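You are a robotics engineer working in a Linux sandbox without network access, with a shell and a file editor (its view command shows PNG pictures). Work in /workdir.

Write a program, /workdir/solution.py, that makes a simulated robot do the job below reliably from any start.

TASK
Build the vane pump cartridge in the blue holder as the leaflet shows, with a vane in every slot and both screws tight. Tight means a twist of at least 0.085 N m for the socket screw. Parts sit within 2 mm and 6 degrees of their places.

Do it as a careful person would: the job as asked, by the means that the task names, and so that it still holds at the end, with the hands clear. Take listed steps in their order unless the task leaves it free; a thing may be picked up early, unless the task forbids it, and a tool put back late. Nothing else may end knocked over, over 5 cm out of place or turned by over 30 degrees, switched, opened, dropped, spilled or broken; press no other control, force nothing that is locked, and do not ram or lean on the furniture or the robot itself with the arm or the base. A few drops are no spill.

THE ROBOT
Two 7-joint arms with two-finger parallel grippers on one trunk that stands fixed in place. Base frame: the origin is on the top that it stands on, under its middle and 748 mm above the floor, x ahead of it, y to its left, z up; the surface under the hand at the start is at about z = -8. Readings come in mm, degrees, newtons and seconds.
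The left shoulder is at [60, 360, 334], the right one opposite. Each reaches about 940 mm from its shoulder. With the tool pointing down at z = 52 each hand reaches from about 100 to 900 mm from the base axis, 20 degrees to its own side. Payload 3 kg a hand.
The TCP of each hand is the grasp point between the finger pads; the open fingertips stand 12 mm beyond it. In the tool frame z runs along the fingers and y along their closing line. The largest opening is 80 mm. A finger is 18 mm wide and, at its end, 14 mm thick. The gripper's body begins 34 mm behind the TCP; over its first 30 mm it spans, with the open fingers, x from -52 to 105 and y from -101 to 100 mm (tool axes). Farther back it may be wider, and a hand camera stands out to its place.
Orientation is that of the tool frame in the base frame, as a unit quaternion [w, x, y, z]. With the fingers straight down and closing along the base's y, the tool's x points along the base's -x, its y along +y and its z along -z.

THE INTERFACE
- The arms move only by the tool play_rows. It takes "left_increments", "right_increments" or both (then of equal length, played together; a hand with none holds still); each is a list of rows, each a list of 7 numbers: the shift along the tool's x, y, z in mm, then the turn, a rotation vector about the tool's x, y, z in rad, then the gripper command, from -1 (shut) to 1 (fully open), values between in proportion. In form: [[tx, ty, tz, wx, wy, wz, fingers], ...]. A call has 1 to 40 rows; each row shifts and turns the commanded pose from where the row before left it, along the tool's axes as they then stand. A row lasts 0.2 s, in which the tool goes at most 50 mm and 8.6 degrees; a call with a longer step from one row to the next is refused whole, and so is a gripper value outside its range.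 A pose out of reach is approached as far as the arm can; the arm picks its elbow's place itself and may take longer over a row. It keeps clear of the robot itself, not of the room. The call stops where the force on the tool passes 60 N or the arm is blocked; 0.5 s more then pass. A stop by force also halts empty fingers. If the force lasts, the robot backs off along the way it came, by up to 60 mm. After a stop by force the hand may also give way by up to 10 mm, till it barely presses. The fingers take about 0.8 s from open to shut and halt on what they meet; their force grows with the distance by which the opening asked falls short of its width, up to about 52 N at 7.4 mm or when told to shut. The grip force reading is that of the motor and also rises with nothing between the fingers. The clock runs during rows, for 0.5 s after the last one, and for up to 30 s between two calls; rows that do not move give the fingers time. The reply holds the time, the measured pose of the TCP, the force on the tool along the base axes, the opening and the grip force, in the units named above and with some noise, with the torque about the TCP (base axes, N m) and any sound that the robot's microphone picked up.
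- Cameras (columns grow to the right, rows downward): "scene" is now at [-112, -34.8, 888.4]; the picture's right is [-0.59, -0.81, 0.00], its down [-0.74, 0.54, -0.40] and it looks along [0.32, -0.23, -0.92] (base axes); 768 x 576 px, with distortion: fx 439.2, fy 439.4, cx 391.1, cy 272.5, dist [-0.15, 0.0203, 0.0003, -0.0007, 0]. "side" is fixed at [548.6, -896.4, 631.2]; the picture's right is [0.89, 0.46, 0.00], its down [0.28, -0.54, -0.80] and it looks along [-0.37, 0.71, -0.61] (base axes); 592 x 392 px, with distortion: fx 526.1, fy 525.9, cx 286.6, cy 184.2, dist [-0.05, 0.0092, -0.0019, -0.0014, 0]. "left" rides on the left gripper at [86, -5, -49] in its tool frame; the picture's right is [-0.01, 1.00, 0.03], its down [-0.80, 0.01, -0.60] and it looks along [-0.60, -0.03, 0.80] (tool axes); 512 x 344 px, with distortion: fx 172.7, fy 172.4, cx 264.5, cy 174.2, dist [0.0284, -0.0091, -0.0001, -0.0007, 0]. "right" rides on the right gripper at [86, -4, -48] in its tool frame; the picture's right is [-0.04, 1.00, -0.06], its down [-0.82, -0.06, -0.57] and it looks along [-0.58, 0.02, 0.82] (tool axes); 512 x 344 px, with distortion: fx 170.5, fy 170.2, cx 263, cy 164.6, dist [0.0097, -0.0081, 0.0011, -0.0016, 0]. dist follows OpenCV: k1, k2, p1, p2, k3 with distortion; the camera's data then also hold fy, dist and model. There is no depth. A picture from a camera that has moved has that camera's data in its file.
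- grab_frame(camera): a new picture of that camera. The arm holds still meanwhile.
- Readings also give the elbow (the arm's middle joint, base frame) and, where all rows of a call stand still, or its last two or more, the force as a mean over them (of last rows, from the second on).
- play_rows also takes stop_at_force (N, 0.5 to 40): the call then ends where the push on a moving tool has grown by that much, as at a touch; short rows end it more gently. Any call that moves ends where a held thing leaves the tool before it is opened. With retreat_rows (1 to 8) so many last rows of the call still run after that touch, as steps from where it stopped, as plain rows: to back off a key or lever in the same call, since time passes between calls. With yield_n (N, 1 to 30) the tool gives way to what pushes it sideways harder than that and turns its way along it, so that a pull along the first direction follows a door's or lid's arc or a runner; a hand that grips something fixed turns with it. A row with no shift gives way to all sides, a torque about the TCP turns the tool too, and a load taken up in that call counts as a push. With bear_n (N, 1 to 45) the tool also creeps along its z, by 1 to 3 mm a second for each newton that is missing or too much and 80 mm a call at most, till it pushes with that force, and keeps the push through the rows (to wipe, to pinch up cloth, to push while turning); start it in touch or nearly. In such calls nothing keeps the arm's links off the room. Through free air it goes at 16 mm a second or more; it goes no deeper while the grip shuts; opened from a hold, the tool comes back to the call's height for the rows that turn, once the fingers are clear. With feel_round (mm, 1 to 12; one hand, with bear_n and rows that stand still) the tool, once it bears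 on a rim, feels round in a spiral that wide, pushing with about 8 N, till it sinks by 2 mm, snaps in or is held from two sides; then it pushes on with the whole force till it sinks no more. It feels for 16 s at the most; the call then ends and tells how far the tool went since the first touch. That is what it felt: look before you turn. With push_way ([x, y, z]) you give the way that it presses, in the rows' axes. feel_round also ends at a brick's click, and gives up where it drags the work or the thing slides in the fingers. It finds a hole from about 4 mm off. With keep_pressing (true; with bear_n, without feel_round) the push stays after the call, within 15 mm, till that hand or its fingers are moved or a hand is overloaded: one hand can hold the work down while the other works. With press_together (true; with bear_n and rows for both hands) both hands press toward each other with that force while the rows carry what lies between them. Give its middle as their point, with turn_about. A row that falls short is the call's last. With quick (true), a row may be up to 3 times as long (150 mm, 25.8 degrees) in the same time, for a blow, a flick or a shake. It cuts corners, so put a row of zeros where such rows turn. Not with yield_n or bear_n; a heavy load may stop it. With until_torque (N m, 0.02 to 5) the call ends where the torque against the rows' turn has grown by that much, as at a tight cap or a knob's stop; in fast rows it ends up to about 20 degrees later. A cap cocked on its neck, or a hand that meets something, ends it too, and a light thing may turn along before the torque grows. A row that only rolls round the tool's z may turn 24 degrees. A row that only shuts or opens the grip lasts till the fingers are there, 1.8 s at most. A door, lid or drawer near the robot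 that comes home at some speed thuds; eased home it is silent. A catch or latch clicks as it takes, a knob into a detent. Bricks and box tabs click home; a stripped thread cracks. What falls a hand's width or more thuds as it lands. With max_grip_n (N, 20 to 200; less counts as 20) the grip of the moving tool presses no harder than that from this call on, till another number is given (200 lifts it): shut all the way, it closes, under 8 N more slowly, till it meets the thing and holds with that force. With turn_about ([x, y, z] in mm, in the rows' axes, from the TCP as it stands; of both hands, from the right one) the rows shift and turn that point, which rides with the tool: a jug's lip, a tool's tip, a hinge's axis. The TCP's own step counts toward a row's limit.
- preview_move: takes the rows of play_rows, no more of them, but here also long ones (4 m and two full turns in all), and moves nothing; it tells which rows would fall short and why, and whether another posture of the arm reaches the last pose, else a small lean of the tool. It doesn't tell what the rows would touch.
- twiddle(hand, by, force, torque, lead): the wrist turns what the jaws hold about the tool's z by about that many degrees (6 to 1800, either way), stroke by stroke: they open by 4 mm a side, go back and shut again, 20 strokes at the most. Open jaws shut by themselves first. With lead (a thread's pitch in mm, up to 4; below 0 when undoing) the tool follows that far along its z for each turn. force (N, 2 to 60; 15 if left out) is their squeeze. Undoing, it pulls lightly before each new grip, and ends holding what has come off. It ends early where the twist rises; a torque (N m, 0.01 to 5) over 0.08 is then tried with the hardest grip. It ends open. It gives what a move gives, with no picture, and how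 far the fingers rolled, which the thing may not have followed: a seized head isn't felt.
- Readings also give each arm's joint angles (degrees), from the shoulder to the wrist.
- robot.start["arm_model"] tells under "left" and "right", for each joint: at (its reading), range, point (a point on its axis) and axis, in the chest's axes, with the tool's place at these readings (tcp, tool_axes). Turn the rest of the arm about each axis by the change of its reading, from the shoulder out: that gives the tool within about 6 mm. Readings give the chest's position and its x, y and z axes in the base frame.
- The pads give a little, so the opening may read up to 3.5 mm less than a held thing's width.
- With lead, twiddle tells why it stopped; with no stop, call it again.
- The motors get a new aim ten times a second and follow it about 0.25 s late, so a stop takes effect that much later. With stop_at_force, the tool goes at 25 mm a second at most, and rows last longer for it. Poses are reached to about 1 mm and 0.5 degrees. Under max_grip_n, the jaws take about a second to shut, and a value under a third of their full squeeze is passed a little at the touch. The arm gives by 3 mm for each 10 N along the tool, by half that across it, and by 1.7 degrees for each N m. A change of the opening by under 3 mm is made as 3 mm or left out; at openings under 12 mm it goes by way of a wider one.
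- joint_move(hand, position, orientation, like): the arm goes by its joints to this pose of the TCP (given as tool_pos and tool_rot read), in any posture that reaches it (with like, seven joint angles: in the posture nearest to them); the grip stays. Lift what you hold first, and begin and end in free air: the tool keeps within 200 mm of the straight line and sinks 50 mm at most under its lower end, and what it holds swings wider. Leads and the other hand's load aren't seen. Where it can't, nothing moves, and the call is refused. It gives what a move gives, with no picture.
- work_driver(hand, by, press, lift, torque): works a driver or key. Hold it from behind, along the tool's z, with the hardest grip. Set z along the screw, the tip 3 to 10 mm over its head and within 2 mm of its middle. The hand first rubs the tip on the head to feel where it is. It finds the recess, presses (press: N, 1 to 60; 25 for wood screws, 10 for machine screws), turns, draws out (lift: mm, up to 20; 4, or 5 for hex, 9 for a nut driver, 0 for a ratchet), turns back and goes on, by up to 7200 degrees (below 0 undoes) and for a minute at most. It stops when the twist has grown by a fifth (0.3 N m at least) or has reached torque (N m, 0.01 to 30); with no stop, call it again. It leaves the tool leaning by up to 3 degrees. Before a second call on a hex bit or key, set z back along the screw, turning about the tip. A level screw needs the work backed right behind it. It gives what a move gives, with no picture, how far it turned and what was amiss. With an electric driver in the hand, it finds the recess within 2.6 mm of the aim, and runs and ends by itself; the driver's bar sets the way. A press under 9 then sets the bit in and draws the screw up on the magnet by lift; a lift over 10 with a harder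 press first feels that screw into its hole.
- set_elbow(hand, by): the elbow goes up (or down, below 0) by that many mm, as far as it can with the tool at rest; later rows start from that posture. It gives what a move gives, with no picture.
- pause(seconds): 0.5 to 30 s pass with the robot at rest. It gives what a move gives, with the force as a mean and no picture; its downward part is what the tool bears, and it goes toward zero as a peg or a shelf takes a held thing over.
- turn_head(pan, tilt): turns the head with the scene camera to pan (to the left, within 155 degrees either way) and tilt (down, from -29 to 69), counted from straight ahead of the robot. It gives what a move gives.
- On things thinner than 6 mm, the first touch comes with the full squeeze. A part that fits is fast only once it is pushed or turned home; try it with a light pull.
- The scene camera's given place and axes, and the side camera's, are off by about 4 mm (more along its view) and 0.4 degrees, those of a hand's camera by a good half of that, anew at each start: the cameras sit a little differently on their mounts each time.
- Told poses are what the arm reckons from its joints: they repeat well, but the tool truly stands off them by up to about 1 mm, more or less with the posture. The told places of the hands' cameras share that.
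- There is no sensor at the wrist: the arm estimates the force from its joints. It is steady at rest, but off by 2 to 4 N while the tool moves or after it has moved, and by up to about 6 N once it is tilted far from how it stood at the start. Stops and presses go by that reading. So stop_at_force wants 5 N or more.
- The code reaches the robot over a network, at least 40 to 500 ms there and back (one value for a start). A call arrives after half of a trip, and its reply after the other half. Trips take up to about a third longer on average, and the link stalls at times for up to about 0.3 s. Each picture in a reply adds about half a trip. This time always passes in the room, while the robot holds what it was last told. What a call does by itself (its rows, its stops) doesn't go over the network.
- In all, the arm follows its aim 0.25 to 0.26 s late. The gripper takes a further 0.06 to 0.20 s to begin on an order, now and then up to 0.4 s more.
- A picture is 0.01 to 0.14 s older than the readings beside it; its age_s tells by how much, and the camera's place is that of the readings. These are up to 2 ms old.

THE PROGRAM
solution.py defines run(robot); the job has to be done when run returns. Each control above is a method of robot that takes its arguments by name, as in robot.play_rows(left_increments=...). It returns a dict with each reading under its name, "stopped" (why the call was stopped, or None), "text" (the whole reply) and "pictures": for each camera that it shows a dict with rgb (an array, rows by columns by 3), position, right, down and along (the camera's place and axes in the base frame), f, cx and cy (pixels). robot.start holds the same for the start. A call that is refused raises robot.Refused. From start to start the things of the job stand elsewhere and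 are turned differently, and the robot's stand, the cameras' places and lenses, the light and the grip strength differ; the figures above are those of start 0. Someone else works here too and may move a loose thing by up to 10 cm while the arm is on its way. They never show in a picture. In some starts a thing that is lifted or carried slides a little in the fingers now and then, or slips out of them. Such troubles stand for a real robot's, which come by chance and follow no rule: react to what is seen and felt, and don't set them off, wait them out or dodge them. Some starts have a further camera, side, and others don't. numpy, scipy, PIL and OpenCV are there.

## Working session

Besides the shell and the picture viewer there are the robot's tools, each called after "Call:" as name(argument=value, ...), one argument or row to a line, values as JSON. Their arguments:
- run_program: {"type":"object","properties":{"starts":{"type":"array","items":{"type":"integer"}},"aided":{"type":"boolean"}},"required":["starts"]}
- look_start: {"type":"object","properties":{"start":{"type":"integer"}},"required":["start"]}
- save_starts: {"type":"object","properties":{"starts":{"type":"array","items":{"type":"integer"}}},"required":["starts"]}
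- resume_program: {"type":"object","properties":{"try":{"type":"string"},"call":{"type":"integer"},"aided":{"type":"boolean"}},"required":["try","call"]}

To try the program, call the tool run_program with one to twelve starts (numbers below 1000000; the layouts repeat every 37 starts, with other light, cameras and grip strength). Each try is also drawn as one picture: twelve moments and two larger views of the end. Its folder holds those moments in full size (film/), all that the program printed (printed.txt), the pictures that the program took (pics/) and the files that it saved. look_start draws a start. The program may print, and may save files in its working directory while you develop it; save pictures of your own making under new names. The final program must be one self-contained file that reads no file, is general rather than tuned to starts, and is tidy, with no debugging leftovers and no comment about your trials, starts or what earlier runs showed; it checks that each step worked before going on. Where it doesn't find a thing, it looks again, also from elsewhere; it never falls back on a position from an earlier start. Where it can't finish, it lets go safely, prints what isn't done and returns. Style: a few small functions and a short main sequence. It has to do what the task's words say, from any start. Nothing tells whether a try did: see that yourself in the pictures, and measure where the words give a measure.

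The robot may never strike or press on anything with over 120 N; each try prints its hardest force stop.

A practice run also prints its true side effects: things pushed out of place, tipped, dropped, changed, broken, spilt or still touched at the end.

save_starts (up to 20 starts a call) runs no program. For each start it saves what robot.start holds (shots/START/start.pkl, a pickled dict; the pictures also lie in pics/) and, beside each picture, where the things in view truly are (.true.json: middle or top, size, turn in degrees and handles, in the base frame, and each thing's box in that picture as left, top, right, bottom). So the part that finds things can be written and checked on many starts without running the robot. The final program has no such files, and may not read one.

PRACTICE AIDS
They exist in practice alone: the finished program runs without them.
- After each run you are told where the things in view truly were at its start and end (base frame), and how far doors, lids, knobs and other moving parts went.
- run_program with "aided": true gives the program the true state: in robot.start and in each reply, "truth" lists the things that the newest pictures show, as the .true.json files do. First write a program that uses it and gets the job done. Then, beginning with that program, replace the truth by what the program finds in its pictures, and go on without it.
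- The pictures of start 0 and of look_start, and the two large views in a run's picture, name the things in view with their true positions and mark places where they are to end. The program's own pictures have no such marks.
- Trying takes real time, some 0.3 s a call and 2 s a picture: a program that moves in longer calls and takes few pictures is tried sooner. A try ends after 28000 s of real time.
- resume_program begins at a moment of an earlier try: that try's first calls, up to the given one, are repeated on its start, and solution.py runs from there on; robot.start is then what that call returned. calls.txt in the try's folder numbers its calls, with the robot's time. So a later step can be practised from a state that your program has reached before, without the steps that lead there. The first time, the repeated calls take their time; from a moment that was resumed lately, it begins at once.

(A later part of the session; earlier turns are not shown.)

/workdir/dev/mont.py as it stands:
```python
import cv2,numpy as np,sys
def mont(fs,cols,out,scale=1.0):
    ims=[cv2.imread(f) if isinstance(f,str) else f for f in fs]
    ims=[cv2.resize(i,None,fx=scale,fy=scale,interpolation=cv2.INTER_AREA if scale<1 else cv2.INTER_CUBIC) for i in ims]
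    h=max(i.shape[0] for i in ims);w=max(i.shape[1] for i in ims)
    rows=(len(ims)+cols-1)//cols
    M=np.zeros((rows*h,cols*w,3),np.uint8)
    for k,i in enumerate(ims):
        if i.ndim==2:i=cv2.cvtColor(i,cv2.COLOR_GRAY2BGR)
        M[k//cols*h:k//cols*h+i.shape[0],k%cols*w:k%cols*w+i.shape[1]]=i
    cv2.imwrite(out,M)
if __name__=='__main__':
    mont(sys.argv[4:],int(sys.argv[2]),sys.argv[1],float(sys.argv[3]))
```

```bash
cd /workdir; python3 - <<'E'
import json,pickle,numpy as np
from scipy.spatial.transform import Rotation as R
for s in range(0,37,3):
    st=pickle.load(open(f'shots/{s}/start.pkl','rb'))
    o=f"{s} L{st['left_tool_pos']} R{st['right_tool_pos']} {st['head pan, tilt']} "
    for c in ['scene','left','right']:
        p=st['pictures'][c]; o+=f"{c} {p['rgb'].shape[:2]} f{p['f']} "
        if c!='scene':
            q=st[c+'_tool_rot'];M=R.from_quat(q[1:]+q[:1]).as_matrix()
            o+=str((M.T@(p['position']-st[c+'_tool_pos'])).round())+str((M.T@p['along']).round(2))
        else: o+=str(p['position'].round())
    print(o)
E
pip list 2>/dev/null; free -g
```

```text
0 L[548.3, -107.1, 341.6] R[340.5, -436.0, 320.7] [-35.9, 66.5] scene (576, 768) f439.2 [-112.  -35.  888.]left (344, 512) f172.7 [ 86.  -5. -51.][-0.6  -0.03  0.8 ]right (344, 512) f170.5 [ 86.  -4. -48.][-0.58  0.02  0.82]
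3 L[556.8, -57.7, 292.9] R[320.0, -432.6, 352.3] [-5.5, 69.1] scene (576, 768) f429.0 [-104.   -5.  886.]left (344, 512) f172.1 [ 94.   1. -56.][-0.52 -0.04  0.86]right (344, 512) f163.1 [ 92.   6. -51.][-0.54 -0.02  0.84]
6 L[532.0, 229.4, 253.0] R[556.5, -309.3, 277.8] [16.9, 60.5] scene (576, 768) f362.7 [-96.  19. 895.]left (344, 512) f147.1 [ 89.   1. -54.][-0.56 -0.03  0.83]right (344, 512) f178.5 [ 86.   2. -54.][-0.56  0.05  0.83]
9 L[629.7, -51.7, 256.8] R[343.3, -473.5, 323.4] [-9.2, 61.5] scene (576, 768) f423.2 [-95. -11. 894.]left (344, 512) f190.6 [ 92.  -2. -54.][-0.61 -0.07  0.79]right (344, 512) f137.9 [ 89.   2. -54.][-0.56 -0.03  0.82]
12 L[564.8, -67.0, 317.9] R[357.5, -391.6, 280.6] [-32.1, 66.7] scene (576, 768) f405.1 [-110.  -31.  888.]left (344, 512) f152.4 [ 85.   5. -51.][-0.57  0.02  0.82]right (344, 512) f184.4 [ 92.   2. -52.][-0.52  0.06  0.85]
15 L[485.4, -11.8, 316.9] R[379.4, -550.9, 279.0] [-14.5, 64.8] scene (576, 768) f443.8 [-100.  -15.  890.]left (344, 512) f144.8 [ 88.   2. -51.][-0.56  0.06  0.82]right (344, 512) f181.8 [ 88.   1. -54.][-0.53  0.05  0.85]
18 L[579.1, -43.7, 268.3] R[421.9, -456.5, 355.0] [-28.8, 67.8] scene (576, 768) f364.4 [-110.  -28.  887.]left (344, 512) f195.3 [ 89.  -4. -52.][-0.61  0.04  0.79]right (344, 512) f145.5 [ 88.   0. -50.][-0.54  0.07  0.84]
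21 L[571.3, 120.7, 252.4] R[402.1, -319.8, 279.8] [-5.6, 68.0] scene (576, 768) f419.6 [-103.   -6.  887.]left (344, 512) f196.7 [ 88.   4. -51.][-0.54  0.02  0.84]right (344, 512) f177.8 [ 91.  -3. -52.][-0.62  0.04  0.78]
24 L[593.7, -1.4, 336.7] R[408.0, -522.6, 269.3] [-8.3, 63.7] scene (576, 768) f444.3 [-98.  -9. 891.]left (344, 512) f150.9 [ 85.  -6. -51.][-0.53  0.01  0.85]right (344, 512) f185.6 [ 86.  -3. -50.][-0.49 -0.03  0.87]
27 L[479.8, -70.9, 345.3] R[358.7, -431.7, 298.1] [-14.9, 64.1] scene (576, 768) f406.6 [-100.  -16.  891.]left (344, 512) f184.2 [ 88.  -1. -56.][-0.62  0.05  0.78]right (344, 512) f170.5 [ 84.  -3. -48.][-0.63 -0.01  0.78]
30 L[557.6, -43.5, 341.7] R[433.4, -452.3, 271.3] [6.4, 70.3] scene (576, 768) f427.8 [-106.    6.  885.]left (344, 512) f156.5 [ 88.  -0. -50.][-0.62  0.04  0.78]right (344, 512) f211.8 [ 91.  -2. -51.][-0.57  0.03  0.82]
33 L[484.7, -23.7, 323.9] R[317.9, -471.8, 339.7] [-22.7, 70.9] scene (576, 768) f337.8 [-111.  -21.  884.]left (344, 512) f161.8 [ 86.  -4. -54.][-0.56  0.06  0.83]right (344, 512) f163.2 [ 86.   1. -49.][-0.53  0.05  0.84]
36 L[621.1, 62.3, 266.4] R[479.7, -487.7, 314.1] [-0.1, 67.0] scene (576, 768) f352.8 [-101.   -0.  888.]left (344, 512) f149.0 [ 89.   4. -51.][-0.54 -0.05  0.84]right (344, 512) f153.5 [ 87.   2. -49.][-0.49 -0.02  0.87]
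               total        used        free      shared  buff/cache   available
Mem:               3           0           3           0           0           3
Swap:              0           0           0
```

```bash
cd /workdir; python3 - <<'E'
import json,pickle,numpy as np,collections
for s in range(37):
    t=json.load(open(f'shots/{s}/pics/000_scene.true.json'))['things']
    st=pickle.load(open(f'shots/{s}/start.pkl','rb'))
    o=f'{s:2d} '
    if s>20:
      for x in t[:4]:
        o+=f"{x['name'][:3]}({x['centre'][0]:.0f},{x['centre'][1]:.0f}) "
      for x in [t[4:12],t[12:14],t[14:]]:
        c=np.mean([a['centre'] for a in x],0)
        o+=f"({c[0]:.0f},{c[1]:.0f}) "
      print(o,len(st['pictures']),t[0]['foot_top_z'])
    if s in (4,21): print(s,[a for a in t[4:] if a['name'] not in('vane','dowel pin','socket screw')][:2])
E
```

```text
4 [{'name': 'leaflet', 'centre': [558.0, 73.0, 136.0], 'size': [442.0, 203.0, 279.0], 'yaw': -77.0, 'tilt': 0, 'foot_top_z': [-3.0, 276.0], 'box': [228, 89, 412, 237]}, {'name': 'marking blue bottle', 'centre': [668.0, -468.0, 74.0], 'size': [54.0, 54.0, 155.0], 'yaw': -69.0, 'tilt': 0, 'foot_top_z': [-3.0, 152.0], 'box': [483, 117, 508, 159]}]
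numpy/_core/fromnumeric.py:3860: RuntimeWarning: Mean of empty slice.
  return _methods._mean(a, axis=axis, dtype=dtype,
numpy/_core/_methods.py:144: RuntimeWarning: invalid value encountered in scalar divide
  ret = ret.dtype.type(ret / rcount)
Traceback (most recent call last):
  File "<stdin>", line 11, in <module>
IndexError: invalid index to scalar variable.
```

```bash
cd /workdir; python3 - <<'E'
import json,pickle,numpy as np,collections,glob
names=collections.Counter()
ex={}
for s in range(37):
    T={}
    for f in glob.glob(f'shots/{s}/pics/*.true.json'):
        for a in json.load(open(f))['things']:
            a.pop('box',None)
            T[(a['name'],str(a.get('centre',a.get('top'))))]=a
    t=list(T.values())
    json.dump(t,open(f'shots/{s}/all.json','w'))
    for a in t: names[a['name']]+=1; ex[a['name']]=a
    o=f'{s:2d} '
    for n in sorted(set(a['name'] for a in t)):
        x=[a for a in t if a['name']==n and 'centre' in a]
        if not x: continue
        c=np.mean([a['centre'] for a in x],0)
        o+=f"{len(x)}{n[:4]}({c[0]:.0f},{c[1]:.0f}) "
    if s>20:print(o)
print(names)
for n,a in ex.items(): print(a)
E
```

```text
21 1cam (359,272) 2dowe(402,-97) 1hubb(430,59) 1leaf(637,-18) 1notc(213,133) 1pin (398,-152) 1slot(91,-62) 2sock(398,-165) 1t-ha(394,-228) 1vane(240,-209) 
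22 1cam (346,-163) 2dowe(415,-344) 1hubb(298,-29) 1notc(158,-28) 1slot(163,131) 2sock(387,-406) 8vane(251,-450) 
23 1cam (326,144) 2dowe(376,-153) 1hubb(371,367) 1notc(407,-75) 1slot(224,201) 2sock(354,-218) 8vane(170,-206) 
24 1cam (207,93) 2dowe(502,-194) 1hubb(285,7) 1notc(236,-241) 1slot(139,-185) 2sock(544,-246) 8vane(398,-340) 
25 1cam (396,-73) 1dowe(306,-213) 1hubb(390,77) 1leaf(598,55) 1mark(745,-580) 1notc(277,185) 1pin (344,-274) 1slot(201,66) 2sock(350,-286) 1t-ha(384,-339) 1vane(118,-223) 
26 1cam (262,98) 2dowe(364,-164) 1hubb(386,192) 1notc(120,240) 1slot(412,-17) 2sock(385,-229) 8vane(198,-245) 
27 1cam (228,-271) 2dowe(482,-184) 1hubb(323,-81) 1notc(118,-171) 1slot(158,61) 2sock(523,-238) 8vane(413,-332) 
28 1cam (164,-39) 2dowe(282,-324) 1hubb(377,-92) 1leaf(558,-215) 1notc(404,-259) 1pin (311,-371) 1slot(133,87) 2sock(318,-382) 1t-ha(351,-435) 1vane(195,-255) 1vane(164,-208) 
29 1cam (281,42) 2dowe(422,-162) 1hubb(195,-28) 1notc(86,-141) 1slot(192,-252) 2sock(470,-210) 8vane(326,-314) 
30 1cam (391,-77) 2dowe(334,-242) 1hubb(80,201) 1notc(327,122) 1slot(203,20) 2sock(310,-306) 8vane(104,-186) 
31 1cam (315,109) 2dowe(312,-220) 1hubb(407,104) 1notc(422,-233) 1slot(112,-159) 2sock(324,-286) 8vane(228,-276) 
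32 1cam (400,-29) 2dowe(436,-182) 1hubb(319,-40) 1notc(216,-257) 1slot(128,-94) 2sock(466,-243) 8vane(336,-428) 
33 1cam (-57,-96) 2dowe(361,-134) 1hubb(287,-24) 1leaf(433,107) 1notc(163,99) 1pin (403,-169) 1slot(100,-14) 2sock(413,-178) 1t-ha(462,-218) 5vane(287,-326) 
34 1cam (165,-102) 2dowe(469,-250) 1hubb(241,-262) 1notc(263,-403) 1slot(138,-201) 2sock(536,-258) 8vane(404,-354) 
35 1cam (180,209) 2dowe(370,-118) 1hubb(439,187) 1notc(184,21) 1slot(408,17) 2sock(390,-183) 8vane(174,-152) 
36 1cam (288,309) 2dowe(327,-177) 1hubb(338,141) 1notc(376,-85) 1slot(218,69) 2sock(327,-245) 8vane(179,-187) 
Counter({'vane': 263, 'socket screw': 74, 'dowel pin': 72, 'notched port plate': 37, 'slotted rotor': 37, 'cam ring': 37, 'hubbed pressure plate': 37, 't-handle hex key': 8, 'leaflet': 7, 'pin block': 5, 'marking blue bottle': 2, 'vane block': 2})
{'name': 'notched port plate', 'centre': [376.0, -85.0, 0.0], 'size': [60.0, 59.0, 14.0], 'yaw': 76.0, 'tilt': 0, 'foot_top_z': [-7.0, 7.0]}
{'name': 'slotted rotor', 'centre': [218.0, 69.0, 5.0], 'size': [37.0, 37.0, 24.0], 'yaw': -69.0, 'tilt': 0, 'foot_top_z': [-7.0, 17.0]}
{'name': 'cam ring', 'centre': [288.0, 309.0, 5.0], 'size': [60.0, 60.0, 24.0], 'yaw': 90.0, 'tilt': 0, 'foot_top_z': [-7.0, 17.0]}
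{'name': 'hubbed pressure plate', 'centre': [338.0, 141.0, 6.0], 'size': [60.0, 60.0, 26.0], 'yaw': 118.0, 'tilt': 0, 'foot_top_z': [-7.0, 19.0]}
{'name': 'vane', 'centre': [222.0, -225.0, 10.0], 'size': [10.0, 3.0, 24.0], 'yaw': -150.0, 'tilt': 0, 'foot_top_z': [-2.0, 22.0]}
{'name': 'dowel pin', 'centre': [327.0, -194.0, 21.0], 'size': [5.0, 5.0, 46.0], 'yaw': 21.0, 'tilt': 0, 'foot_top_z': [-2.0, 44.0]}
{'name': 'socket screw', 'centre': [327.0, -262.0, 23.0], 'size': [10.0, 10.0, 51.0], 'yaw': 170.0, 'tilt': 0, 'foot_top_z': [-2.0, 49.0]}
{'name': 'leaflet', 'centre': [433.0, 107.0, 137.0], 'size': [439.0, 201.0, 277.0], 'yaw': -51.0, 'tilt': 0, 'foot_top_z': [-2.0, 275.0]}
{'name': 'marking blue bottle', 'centre': [745.0, -580.0, 68.0], 'size': [57.0, 57.0, 154.0], 'yaw': -103.0, 'tilt': 0, 'foot_top_z': [-9.0, 145.0]}
{'name': 't-handle hex key', 'centre': [462.0, -218.0, 45.0], 'size': [72.0, 17.0, 84.0], 'yaw': 50.0, 'tilt': 0, 'foot_top_z': [3.0, 88.0]}
{'name': 'pin block', 'centre': [403.0, -169.0, 12.0], 'size': [186.0, 50.0, 27.0], 'yaw': -39.0, 'tilt': 0, 'foot_top_z': [-2.0, 25.0]}
{'name': 'vane block', 'centre': [164.0, -208.0, 6.0], 'size': [140.0, 66.0, 14.0], 'yaw': -75.0, 'tilt': 0, 'foot_top_z': [-1.0, 13.0]}
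```

```bash
cd /workdir; cat > dev/lib0.py <<'E'
import numpy as np, cv2, pickle, time
from scipy.spatial.transform import Rotation as Rot

def qmat(q): return Rot.from_quat([q[1],q[2],q[3],q[0]]).as_matrix()
def mquat(M):
    q=Rot.from_matrix(M).as_quat(); return [float(q[3]),float(q[0]),float(q[1]),float(q[2])]
def rz(a): return Rot.from_euler('z',a,degrees=True).as_matrix()
def ry(a): return Rot.from_euler('y',a,degrees=True).as_matrix()
DOWN=np.diag([-1.,1,-1])
def down(yaw): return rz(yaw)@DOWN
def K(p): return np.array([[p['f'],0,p['cx']],[0,p.get('fy',p['f']),p['cy']],[0,0,1.]])
def rays(p,uv):
    uv=np.asarray(uv,float).reshape(-1,1,2)
    n=cv2.undistortPoints(uv,K(p),np.asarray(p['dist'],float)).reshape(-1,2)
    return np.c_[n,np.ones(len(n))]@np.array([p['right'],p['down'],p['along']])
def on_plane(p,uv,z):
    r=rays(p,uv); o=np.asarray(p['position'])
    return o+r*((z-o[2])/r[:,2])[:,None]
def project(p,X):
    X=np.asarray(X,float)
    c=(X-p['position'])@np.array([p['right'],p['down'],p['along']]).T
    x,y=c[...,0]/c[...,2],c[...,1]/c[...,2]
    k1,k2,p1,p2,k3=p['dist']; r2=x*x+y*y
    g=1+k1*r2+k2*r2*r2+k3*r2**3
    return np.stack([p['f']*(x*g+2*p1*x*y+p2*(r2+2*x*x))+p['cx'],p['fy']*(y*g+p1*(r2+2*y*y)+2*p2*x*y)+p['cy']],-1)
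class Arm:
    def __init__(s,robot,name):
        s.r=robot;s.n=name;s.take(robot.start);s.g=1.;s.p=s.mp.copy();s.R=s.mR.copy()
    def take(s,r):
        s.last=r;s.mp=np.array(r[s.n+'_tool_pos']);s.mR=qmat(r[s.n+'_tool_rot']);return r
    def rows(s,p,R,step=45,astep=8):
        p=np.array(p,float);rv=Rot.from_matrix(s.R.T@R).as_rotvec()
        n=int(max(1,np.ceil(np.linalg.norm(p-s.p)/step),np.ceil(np.degrees(np.linalg.norm(rv))/astep)))
        out=[];Rc=s.R
        for i in range(n):
            out.append([*map(float,Rc.T@(p-s.p)/n),*map(float,rv/n),float(s.g)]);Rc=Rc@Rot.from_rotvec(rv/n).as_matrix()
        return out
    def play(s,rows,**k): return s.take(s.r.play_rows(**{s.n+'_increments':rows},**k))
    def go(s,p,R=None,g=None,step=45,still=0,**k):
        R=s.R if R is None else R
        if g is not None:s.g=g
        rows=s.rows(p,R,step)+[[0,0,0,0,0,0,float(s.g)]]*still
        for i in range(0,len(rows),40): r=s.play(rows[i:i+40],**k)
        s.p=np.array(p,float);s.R=R
        print(s.n,'go',s.p.round(1),'err',(s.mp-s.p).round(2),np.degrees(Rot.from_matrix(s.mR@R.T).as_rotvec()).round(2),r['stopped'],r[s.n+'_force'],r[s.n+'_joint angles'],r['clock'],list(r['pictures']))
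        return r
    def jm(s,p,R,**k):
        r=s.take(s.r.joint_move(hand=s.n,position=[float(x) for x in p],orientation=mquat(R),**k));s.p=np.array(p,float);s.R=R
        print(s.n,'jm',s.p.round(1),'err',(s.mp-s.p).round(2),r['stopped'],r[s.n+'_joint angles'],r['clock'])
        return r
    def shot(s,name,cam=None):
        r=s.r.grab_frame(camera=cam or s.n);pickle.dump(r,open(name+'.pkl','wb'));return r['pictures'][cam or s.n]
E
python3 - <<'E'
import sys;sys.path.insert(0,'dev')
from lib0 import *
s=pickle.load(open('shots/0/start.pkl','rb'));p=s['pictures']['scene']
print(on_plane(p,[[222,324],[289,166],[356,260]],-8))
print(on_plane(p,[[93,257]],270))
print(on_plane(p,[[340,423],[345,394],[370,470]],0))
E
```

```text
[[ 320.75016567  104.18672707   -8.        ]
 [ 594.66219236 -227.26356076   -8.        ]
 [ 275.48879962 -217.91829817   -8.        ]]
[[424.15501977 197.03310849 270.        ]]
[[   0.38871415    6.90485042    0.        ]
 [  41.5394069   -32.74499474    0.        ]
 [-105.57172959    9.76243137    0.        ]]
```

```bash
cd /workdir; cat dev/lib0.py > solution.py; cat >> solution.py <<'E'

def run(robot):
    L=Arm(robot,'left');A=Arm(robot,'right')
    L.go([500,0,420]);L.go([300,450,420])
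    A.shot('scene0','scene')
    p=robot.start['pictures']['right']
    cpos=A.mR.T@(p['position']-A.mp); cal=A.mR.T@p['along']
    b0=np.array([320.7,104.2,-8]);b1=np.array([594.7,-227.3,-8]);up=np.array([103.4,92.8,278])
    n=np.cross(b1-b0,up);n/=np.linalg.norm(n)
    print(n)
    yaw=np.degrees(np.arctan2(-n[1],-n[0]))
    R=rz(yaw)@ry(-24)@DOWN
    A.go([360,-300,300],down(yaw))
    k=0
    for v,us in [(0.72,[.87,.62,.37,.13]),(0.45,[.13,.37,.62,.87]),(0.2,[.75,.25])]:
        for u in us:
            c=b0+(b1-b0)*u+up*v
            cam=c-R@cal*135
            A.go(cam-R@cpos,R,step=30);A.shot(f'leaf{k}');k+=1
    A.go(A.p+n*60+[0,0,60])
    for nm,xy,z in [('hold',(275,-218),50),('cam',(218,-117),36),('hub',(459,-220),38)]:
        A.go([A.p[0],A.p[1],130],down(yaw))
        A.go([*xy,130],down(yaw))
        A.go([*xy,z],down(yaw),stop_at_force=10);A.shot(nm+'0')
    A.go([A.p[0]-50,A.p[1]-50,200],down(yaw))
    print(A.last['text'])
E
```

```text
(no output)
```

Call:
run_program(
  starts=[0],
  aided=true,
)

```text
start 0: the program ran to its end; ended at 49 s after 38 calls; force stops 0; side effects: none; picture: runs/004_start0/film.png
truly, at the start (base frame, mm): notched port plate middle [58.0, -137.0, -1.0], turned 154.0 degrees; slotted rotor middle [173.0, -261.0, 4.0], turned 164.0 degrees; cam ring middle [218.0, -117.0, 4.0], turned 91.0 degrees; hubbed pressure plate middle [459.0, -220.0, 5.0], turned 108.0 degrees; vane middle [250.0, -468.0, 9.0], turned -103.0 degrees; vane middle [285.0, -476.0, 9.0], turned -103.0 degrees; vane middle [320.0, -484.0, 9.0], turned -103.0 degrees; vane middle [355.0, -492.0, 9.0], turned -103.0 degrees; vane middle [258.0, -433.0, 9.0], turned -103.0 degrees; vane middle [293.0, -441.0, 9.0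], turned -103.0 degrees; vane middle [328.0, -449.0, 9.0], turned -107.0 degrees; vane middle [363.0, -457.0, 9.0], turned -103.0 degrees; dowel pin middle [399.0, -278.0, 20.0], turned -7.0 degrees; dowel pin middle [423.0, -301.0, 20.0], turned 116.0 degrees; socket screw middle [447.0, -325.0, 22.0], turned -147.0 degrees; socket screw middle [471.0, -349.0, 22.0], turned 71.0 degrees
truly, at the end (base frame, mm): notched port plate middle [58.0, -137.0, -1.0], turned 154.0 degrees; slotted rotor middle [173.0, -261.0, 4.0], turned 164.0 degrees; cam ring middle [218.0, -117.0, 4.0], turned 91.0 degrees; hubbed pressure plate middle [459.0, -220.0, 5.0], turned 108.0 degrees; vane middle [250.0, -468.0, 9.0], turned -103.0 degrees; vane middle [285.0, -476.0, 9.0], turned -103.0 degrees; vane middle [320.0, -484.0, 9.0], turned -103.0 degrees; vane middle [355.0, -492.0, 9.0], turned -103.0 degrees; vane middle [258.0, -433.0, 9.0], turned -103.0 degrees; vane middle [293.0, -441.0, 9.0], turned -103.0 degrees; vane middle [328.0, -449.0, 9.0], turned -107.0 degrees; vane middle [363.0, -457.0, 9.0], turned -103.0 degrees; dowel pin middle [399.0, -278.0, 20.0], turned -7.0 degrees; dowel pin middle [423.0, -301.0, 20.0], turned 116.0 degrees; socket screw middle [447.0, -325.0, 22.0], turned -147.0 degrees; socket screw middle [471.0, -349.0, 22.0], turned 71.0 degrees
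] [161.4, 15.3, -100.5, 155.3, 46.4, 7.8, -21.2] 25.1 []
right go [354.9  -5.2 130. ] err [-0.05 -0.93 -0.6 ] [-0.04  0.11  0.05] None [1.0, 1.6, -0.2] [122.0, 21.2, -67.6, 143.1, 36.6, 34.2, -15.4] 26.6 []
right go [ 275. -218.  130.] err [ 4.3 12.   0.4] [0.11 0.04 0.05] None [2.5, 1.6, -1.4] [164.0, 46.9, -106.5, 174.0, 68.5, 48.9, -48.1] 28.3 []
right go [ 275. -218.   50.] err [ 5.2 12.4 -0.3] [0.   0.   0.16] None [4.0, 0.8, -0.7] [134.1, 34.3, -71.9, 167.7, 89.6, 32.4, -63.5] 32.1 []
right go [ 275. -218.  130.] err [ 4.5 12.  -0.2] [0.11 0.04 0.05] None [1.7, 0.2, -2.9] [162.9, 48.9, -104.9, 173.7, 70.1, 50.9, -48.8] 33.2 []
right go [ 218. -117.  130.] err [ 39.2 -45.    0.2] [0.   0.   0.05] None [1.3, 0.2, -1.3] [164.0, 98.2, -89.1, 170.2, 92.3, 98.0, -45.7] 35.0 []
right go [ 218. -117.   36.] err [ 38.8 -45.9   0.2] [0.03 0.25 0.05] None [2.8, 0.6, -1.2] [156.2, 75.8, -70.7, 166.3, 105.4, 71.9, -49.8] 39.4 []
right go [ 218. -117.  130.] err [ 39.4 -44.6   0.2] [-0.19  0.18  0.05] None [1.4, -0.4, -2.6] [163.8, 84.2, -92.1, 169.9, 86.8, 84.9, -45.6] 40.6 []
right go [ 459. -220.  130.] err [-1.525e+02  3.700e+01  1.000e-01] [-0.16  0.43  0.05] None [1.4, 0.6, -1.1] [149.2, 79.4, -92.4, 165.7, 84.8, 80.7, -55.8] 41.6 []
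right go [ 459. -220.   38.] err [-152.7   36.5    0. ] [-0.16  0.43  0.05] None [1.0, 1.3, 0.1] [130.2, 46.6, -68.9, 161.4, 91.9, 42.9, -63.0] 46.6 []
right go [ 409. -270.  200.] err [-136.8   52.2  -47.1] [-0.12  0.32  0.05] None [1.5, 1.2, -2.8] [157.1, 98.8, -95.0, 173.8, 85.8, 99.5, -56.3] 48.5 []
clock: 48.5
left_tool_pos: [300.5, 450.3, 420.2]
left_tool_rot: [0.0, 0.0, 1.0, 0.0]
left_force: [-0.7, 0.6, 1.0]
left_wrist_torque: [-0.05, -0.22, 0.03]
left_width: 80.0
left_gripper_force: 0.0
left_joint angles: [15.7, -63.5, -23.1, 150.4, -20.6, 91.0, 4.5]
left_elbow: [-171.0, 459.1, 543.0]
right_tool_pos: [272.2, -217.8, 152.9]
right_tool_rot: [-0.003, -0.339, 0.941, 0.0]
right_force: [1.5, 1.2, -2.8]
right_wrist_torque: [-0.12, 0.13, -0.25]
right_width: 80.0
right_gripper_force: 0.0
right_joint angles: [157.1, 98.8, -95.0, 173.8, 85.8, 99.5, -56.3]
right_elbow: [-197.1, -162.1, 293.1]
right hand out of reach, approached as far as the arm can: row 3 (row 3: joint 2, 4 at its end (1 is at the shoulder); short by 9.0 mm and 0.0 degrees)
right joints allow a turn about the tool's z of: [170.0, -150.0]
chest position: [-0.1, 0.0, 334.1]
chest axes: [[1.0, 0.0, 0.0], [0.0, 1.0, 0.0], [0.0, 0.0, 1.0]]
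head pan, tilt: [-35.9, 66.5]
```

```bash
cd /workdir; ls runs/004_start0 runs/004_start0/pics; head -20 runs/004_start0/printed.txt; cd runs/004_start0; python3 - <<'E'
import sys;sys.path.insert(0,'/workdir/dev')
from lib0 import *
from mont import mont
ims=[pickle.load(open(f'leaf{k}.pkl','rb'))['pictures']['right']['rgb'][::-1,::-1,::-1] for k in [3,2,1,0,4,5,6,7,9,8]]
mont(ims,4,'/workdir/out/m.png',0.9)
E
```

```text
runs/004_start0:
calls.txt
cam0.pkl
film
film.png
hold0.pkl
hub0.pkl
leaf0.pkl
leaf1.pkl
leaf2.pkl
leaf3.pkl
leaf4.pkl
leaf5.pkl
leaf6.pkl
leaf7.pkl
leaf8.pkl
leaf9.pkl
pics
printed.txt
scene0.pkl
solution.py

runs/004_start0/pics:
000_left.json
000_left.png
000_right.json
000_right.png
000_scene.json
000_scene.png
000_side.json
000_side.png
004_scene.json
004_scene.png
007_right.json
007_right.png
010_right.json
010_right.png
012_right.json
012_right.png
014_right.json
014_right.png
016_right.json
016_right.png
019_right.json
019_right.png
021_right.json
021_right.png
023_right.json
023_right.png
025_right.json
025_right.png
028_right.json
028_right.png
034_right.json
034_right.png
039_right.json
039_right.png
045_right.json
045_right.png
left go [500.   0. 420.] err [ 0.4  0.5 -0.3] [-0.11  0.    0.  ] None [-0.8, -0.9, 0.4] [36.6, 1.0, 2.6, 104.3, 0.0, 74.6, 39.3] 1.5 []
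left go [300. 450. 420.] err [ 0.3 -0.1  0.3] [0. 0. 0.] None [0.1, -1.0, 1.9] [15.8, -63.6, -23.1, 150.4, -20.6, 91.1, 4.6] 5.0 []
[-0.68959067 -0.56997841  0.44675421]
right go [ 360. -300.  300.] err [-0.3  0.2 -0.2] [-0.29  0.14  0.05] None [2.7, 1.2, -1.8] [23.1, -44.3, -11.5, 162.1, -9.3, 62.1, -20.4] 6.7 []
right go [ 620.  -128.2  252.2] err [-0.07 -0.15 -0.02] [0.02 0.07 0.12] None [0.9, 0.3, -1.5] [35.4, 8.1, -12.7, 128.7, 23.2, 21.9, -36.3] 9.4 []
right go [551.5 -45.4 252.2] err [0.03 0.07 0.18] [-0.03 -0.04 -0.05] None [3.3, -0.7, -2.4] [43.5, 4.4, -10.4, 134.7, 11.0, 17.4, -16.0] 10.9 []
right go [483.   37.5 252.2] err [ 0.13  0.3  -0.12] [-0.03 -0.04 -0.05] None [3.3, 0.9, -2.9] [50.8, 4.0, -7.7, 135.5, -3.7, 16.7, 7.1] 12.3 []
right go [417.2 117.1 252.2] err [ 0.19  0.64 -0.22] [-0.03 -0.04 -0.05] None [3.2, 0.2, -2.0] [57.8, 6.4, -5.0, 131.6, -15.2, 19.3, 26.8] 13.8 []
right go [389.3  92.  177.2] err [-0.49 -0.21 -0.56] [ 0.08 -0.02  0.01] None [4.3, 0.6, -1.6] [65.3, 10.9, -13.5, 139.7, -23.8, 6.7, 36.2] 15.0 []
right go [455.1  12.4 177.2] err [-0.45  0.25  0.14] [0.17 0.01 0.14] None [2.8, -0.1, -1.9] [45.3, 8.6, -3.1, 144.0, -8.6, 3.4, 11.2] 16.5 []
right go [523.6 -70.4 177.2] err [ 0.25  0.43 -0.46] [0.13 0.11 0.15] None [2.3, 1.1, -0.9] [19.6, 9.4, 13.5, 142.9, 12.0, 4.2, -19.0] 17.9 []
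right go [ 592.1 -153.3  177.2] err [ 0.05  0.1  -0.06] [0.13 0.11 0.15] None [3.5, -0.6, -1.5] [2.7, 12.8, 19.9, 137.1, 21.9, 8.7, -39.4] 19.4 []
right go [ 533.3 -136.7  107.7] err [-0.32 -0.28 -0.46] [ 0.08 -0.02  0.01] None [3.3, -0.3, -1.4] [1.0, 19.7, 27.2, 144.8, 26.2, -6.6, -41.2] 20.8 []
right go [396.3  29.  107.7] err [ 0.38 -0.43  0.24] [ 0.04  0.11 -0.02] None [3.4, -0.4, -2.0] [67.1, 18.7, -8.4, 144.5, 43.5, -7.8, -24.1] 23.1 []
right go [354.9  -5.2 194.5] err [ 0.05 -0.13  0.03] [-0.25  0.24 -0.05] None [3.9, 0.5, -2.2] [161.4, 15.3, -100.5, 155.3, 46.4, 7.8, -21.2] 25.1 []
right go [354.9  -5.2 130. ] err [-0.05 -0.93 -0.6 ] [-0.04  0.11  0.05] None [1.0, 1.6, -0.2] [122.0, 21.2, -67.6, 143.1, 36.6, 34.2, -15.4] 26.6 []
right go [ 275. -218.  130.] err [ 4.3 12.   0.4] [0.11 0.04 0.05] None [2.5, 1.6, -1.4] [164.0, 46.9, -106.5, 174.0, 68.5, 48.9, -48.1] 28.3 []
right go [ 275. -218.   50.] err [ 5.2 12.4 -0.3] [0.   0.   0.16] None [4.0, 0.8, -0.7] [134.1, 34.3, -71.9, 167.7, 89.6, 32.4, -63.5] 32.1 []
right go [ 275. -218.  130.] err [ 4.5 12.  -0.2] [0.11 0.04 0.05] None [1.7, 0.2, -2.9] [162.9, 48.9, -104.9, 173.7, 70.1, 50.9, -48.8] 33.2 []
right go [ 218. -117.  130.] err [ 39.2 -45.    0.2] [0.   0.   0.05] None [1.3, 0.2, -1.3] [164.0, 98.2, -89.1, 170.2, 92.3, 98.0, -45.7] 35.0 []
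```

View /workdir/out/m.png

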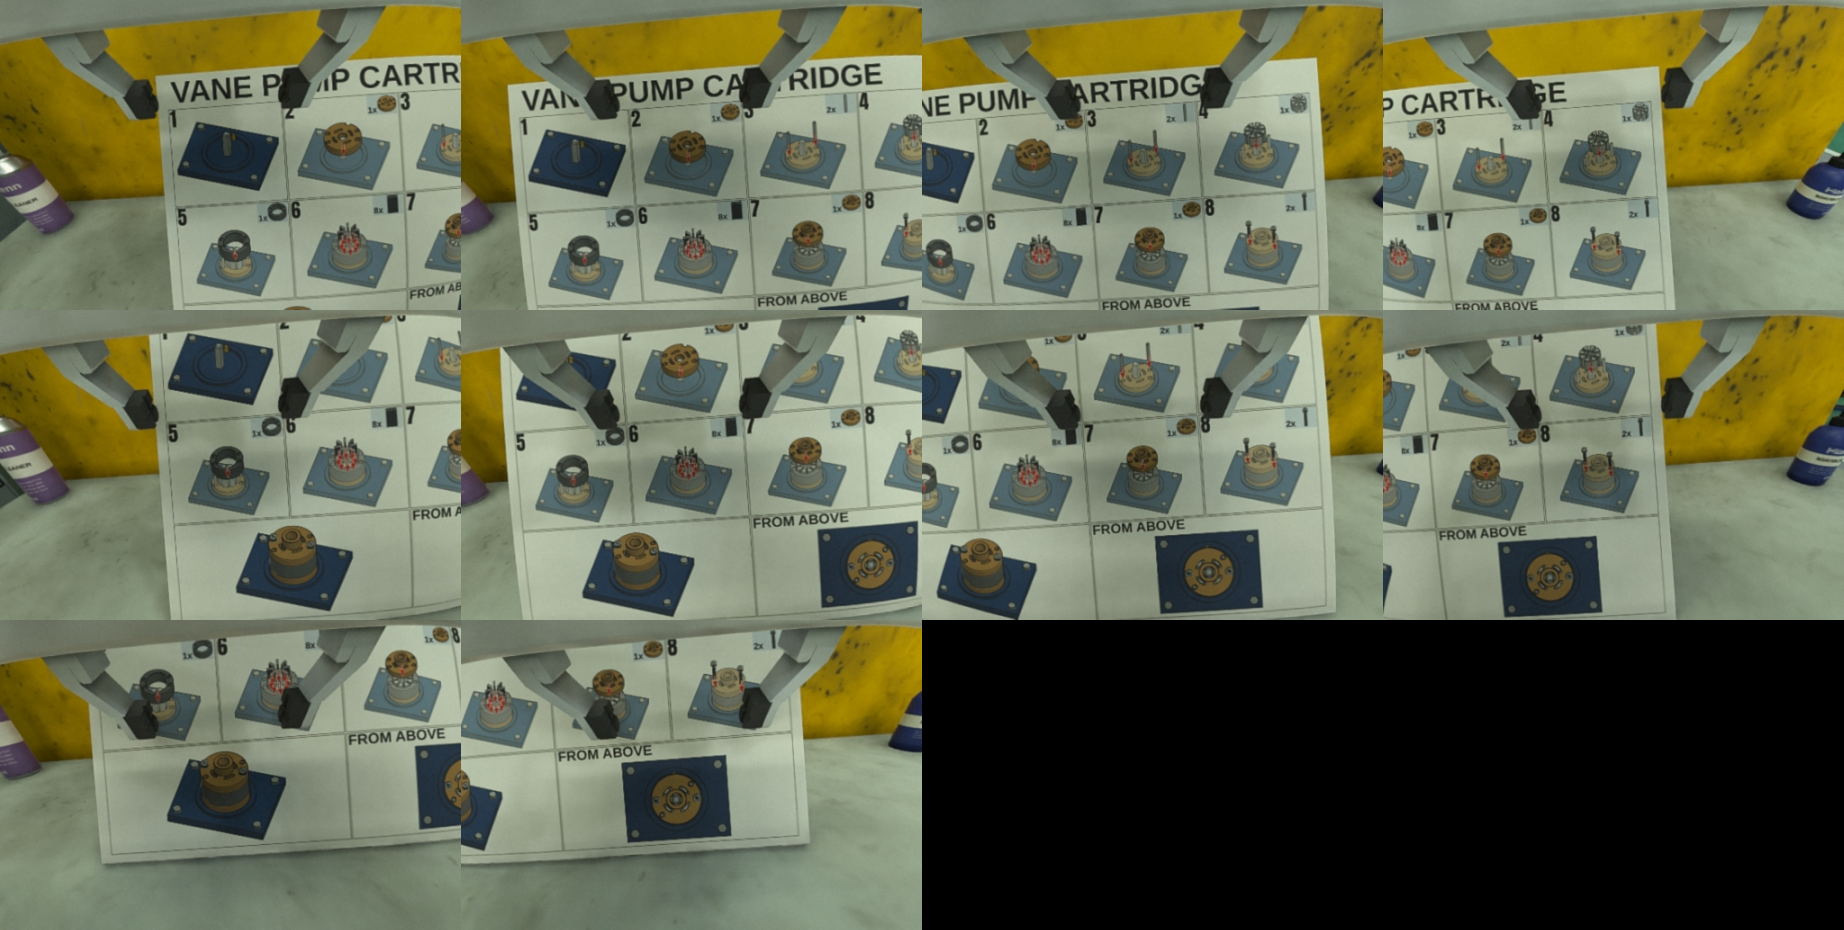

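```bash
cd /workdir/runs/004_start0; python3 - <<'E'
import sys;sys.path.insert(0,'/workdir/dev')
from lib0 import *
from mont import mont
I={k:pickle.load(open(f'leaf{k}.pkl','rb'))['pictures']['right']['rgb'][::-1,::-1,::-1] for k in range(10)}
def cr(k,x,y):
    x=int(x/.9);y=int(y/.9);return np.clip(I[k][y-55:y+55,x-60:x+60]*1.5,0,255).astype(np.uint8)
mont([cr(3,228,150),cr(2,228,150),cr(1,222,152),cr(0,220,155),cr(4,228,165),cr(5,228,165),cr(6,220,160),cr(7,218,165),cr(9,226,165),cr(8,214,178)],4,'/workdir/out/m.png',3.6)
E
```

```text
(no output)
```

View /workdir/out/m.png

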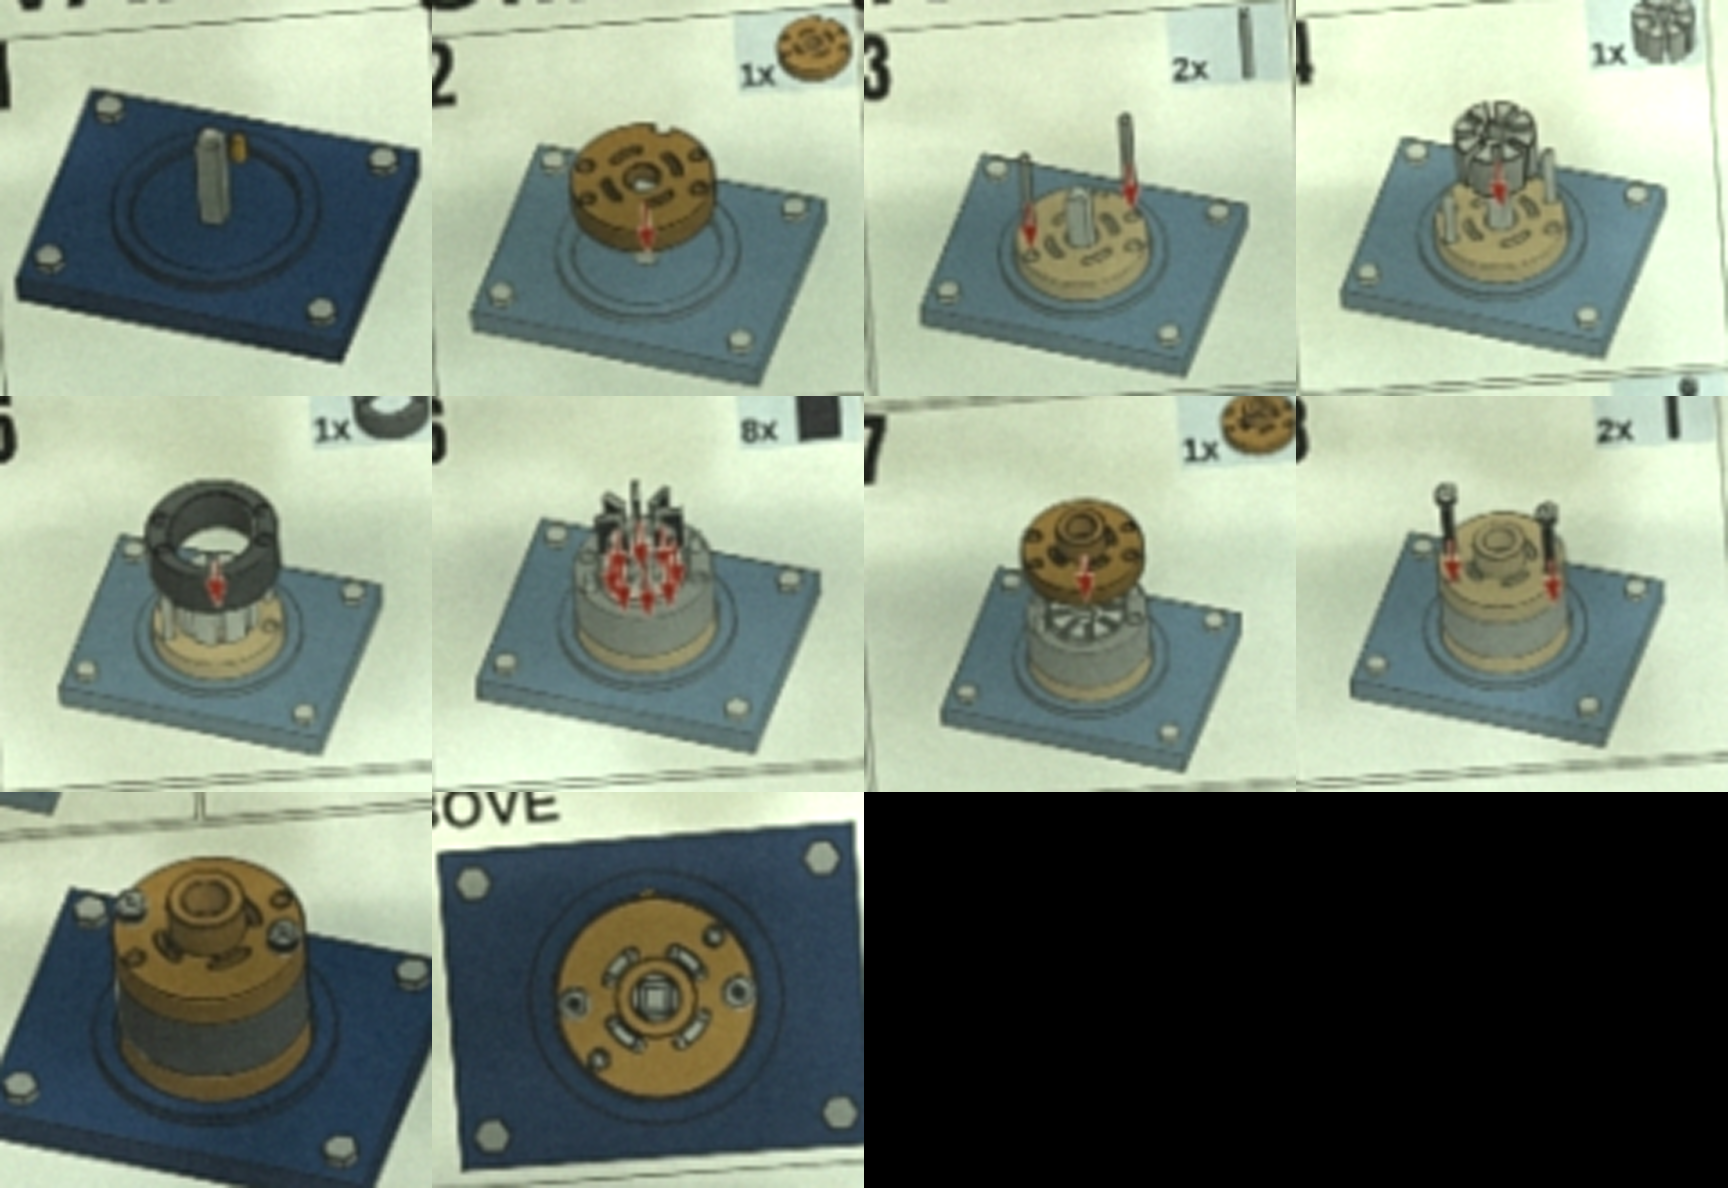

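```bash
cd /workdir
python3 - <<'E'
import sys;sys.path.insert(0,'/workdir/dev')
from lib0 import *
from mont import mont
ims=[]
xs=np.arange(750,-200,-3.);ys=np.arange(550,-620,-3.)
for s in range(37):
    p=pickle.load(open(f'shots/{s}/start.pkl','rb'))['pictures']['scene']
    X=np.stack([*np.meshgrid(xs,ys,indexing='ij'),np.zeros((len(xs),len(ys)))],-1)
    uv=project(p,X).astype(np.float32)
    im=cv2.remap(p['rgb'][...,::-1].copy(),uv,None,cv2.INTER_LINEAR)
    cv2.putText(im,str(s),(5,20),0,.7,(0,0,255),2)
    ims.append(im)
mont(ims[:20],5,'out/m.png');mont(ims[20:],5,'out/m2.png')
E
```

```text
(no output)
```

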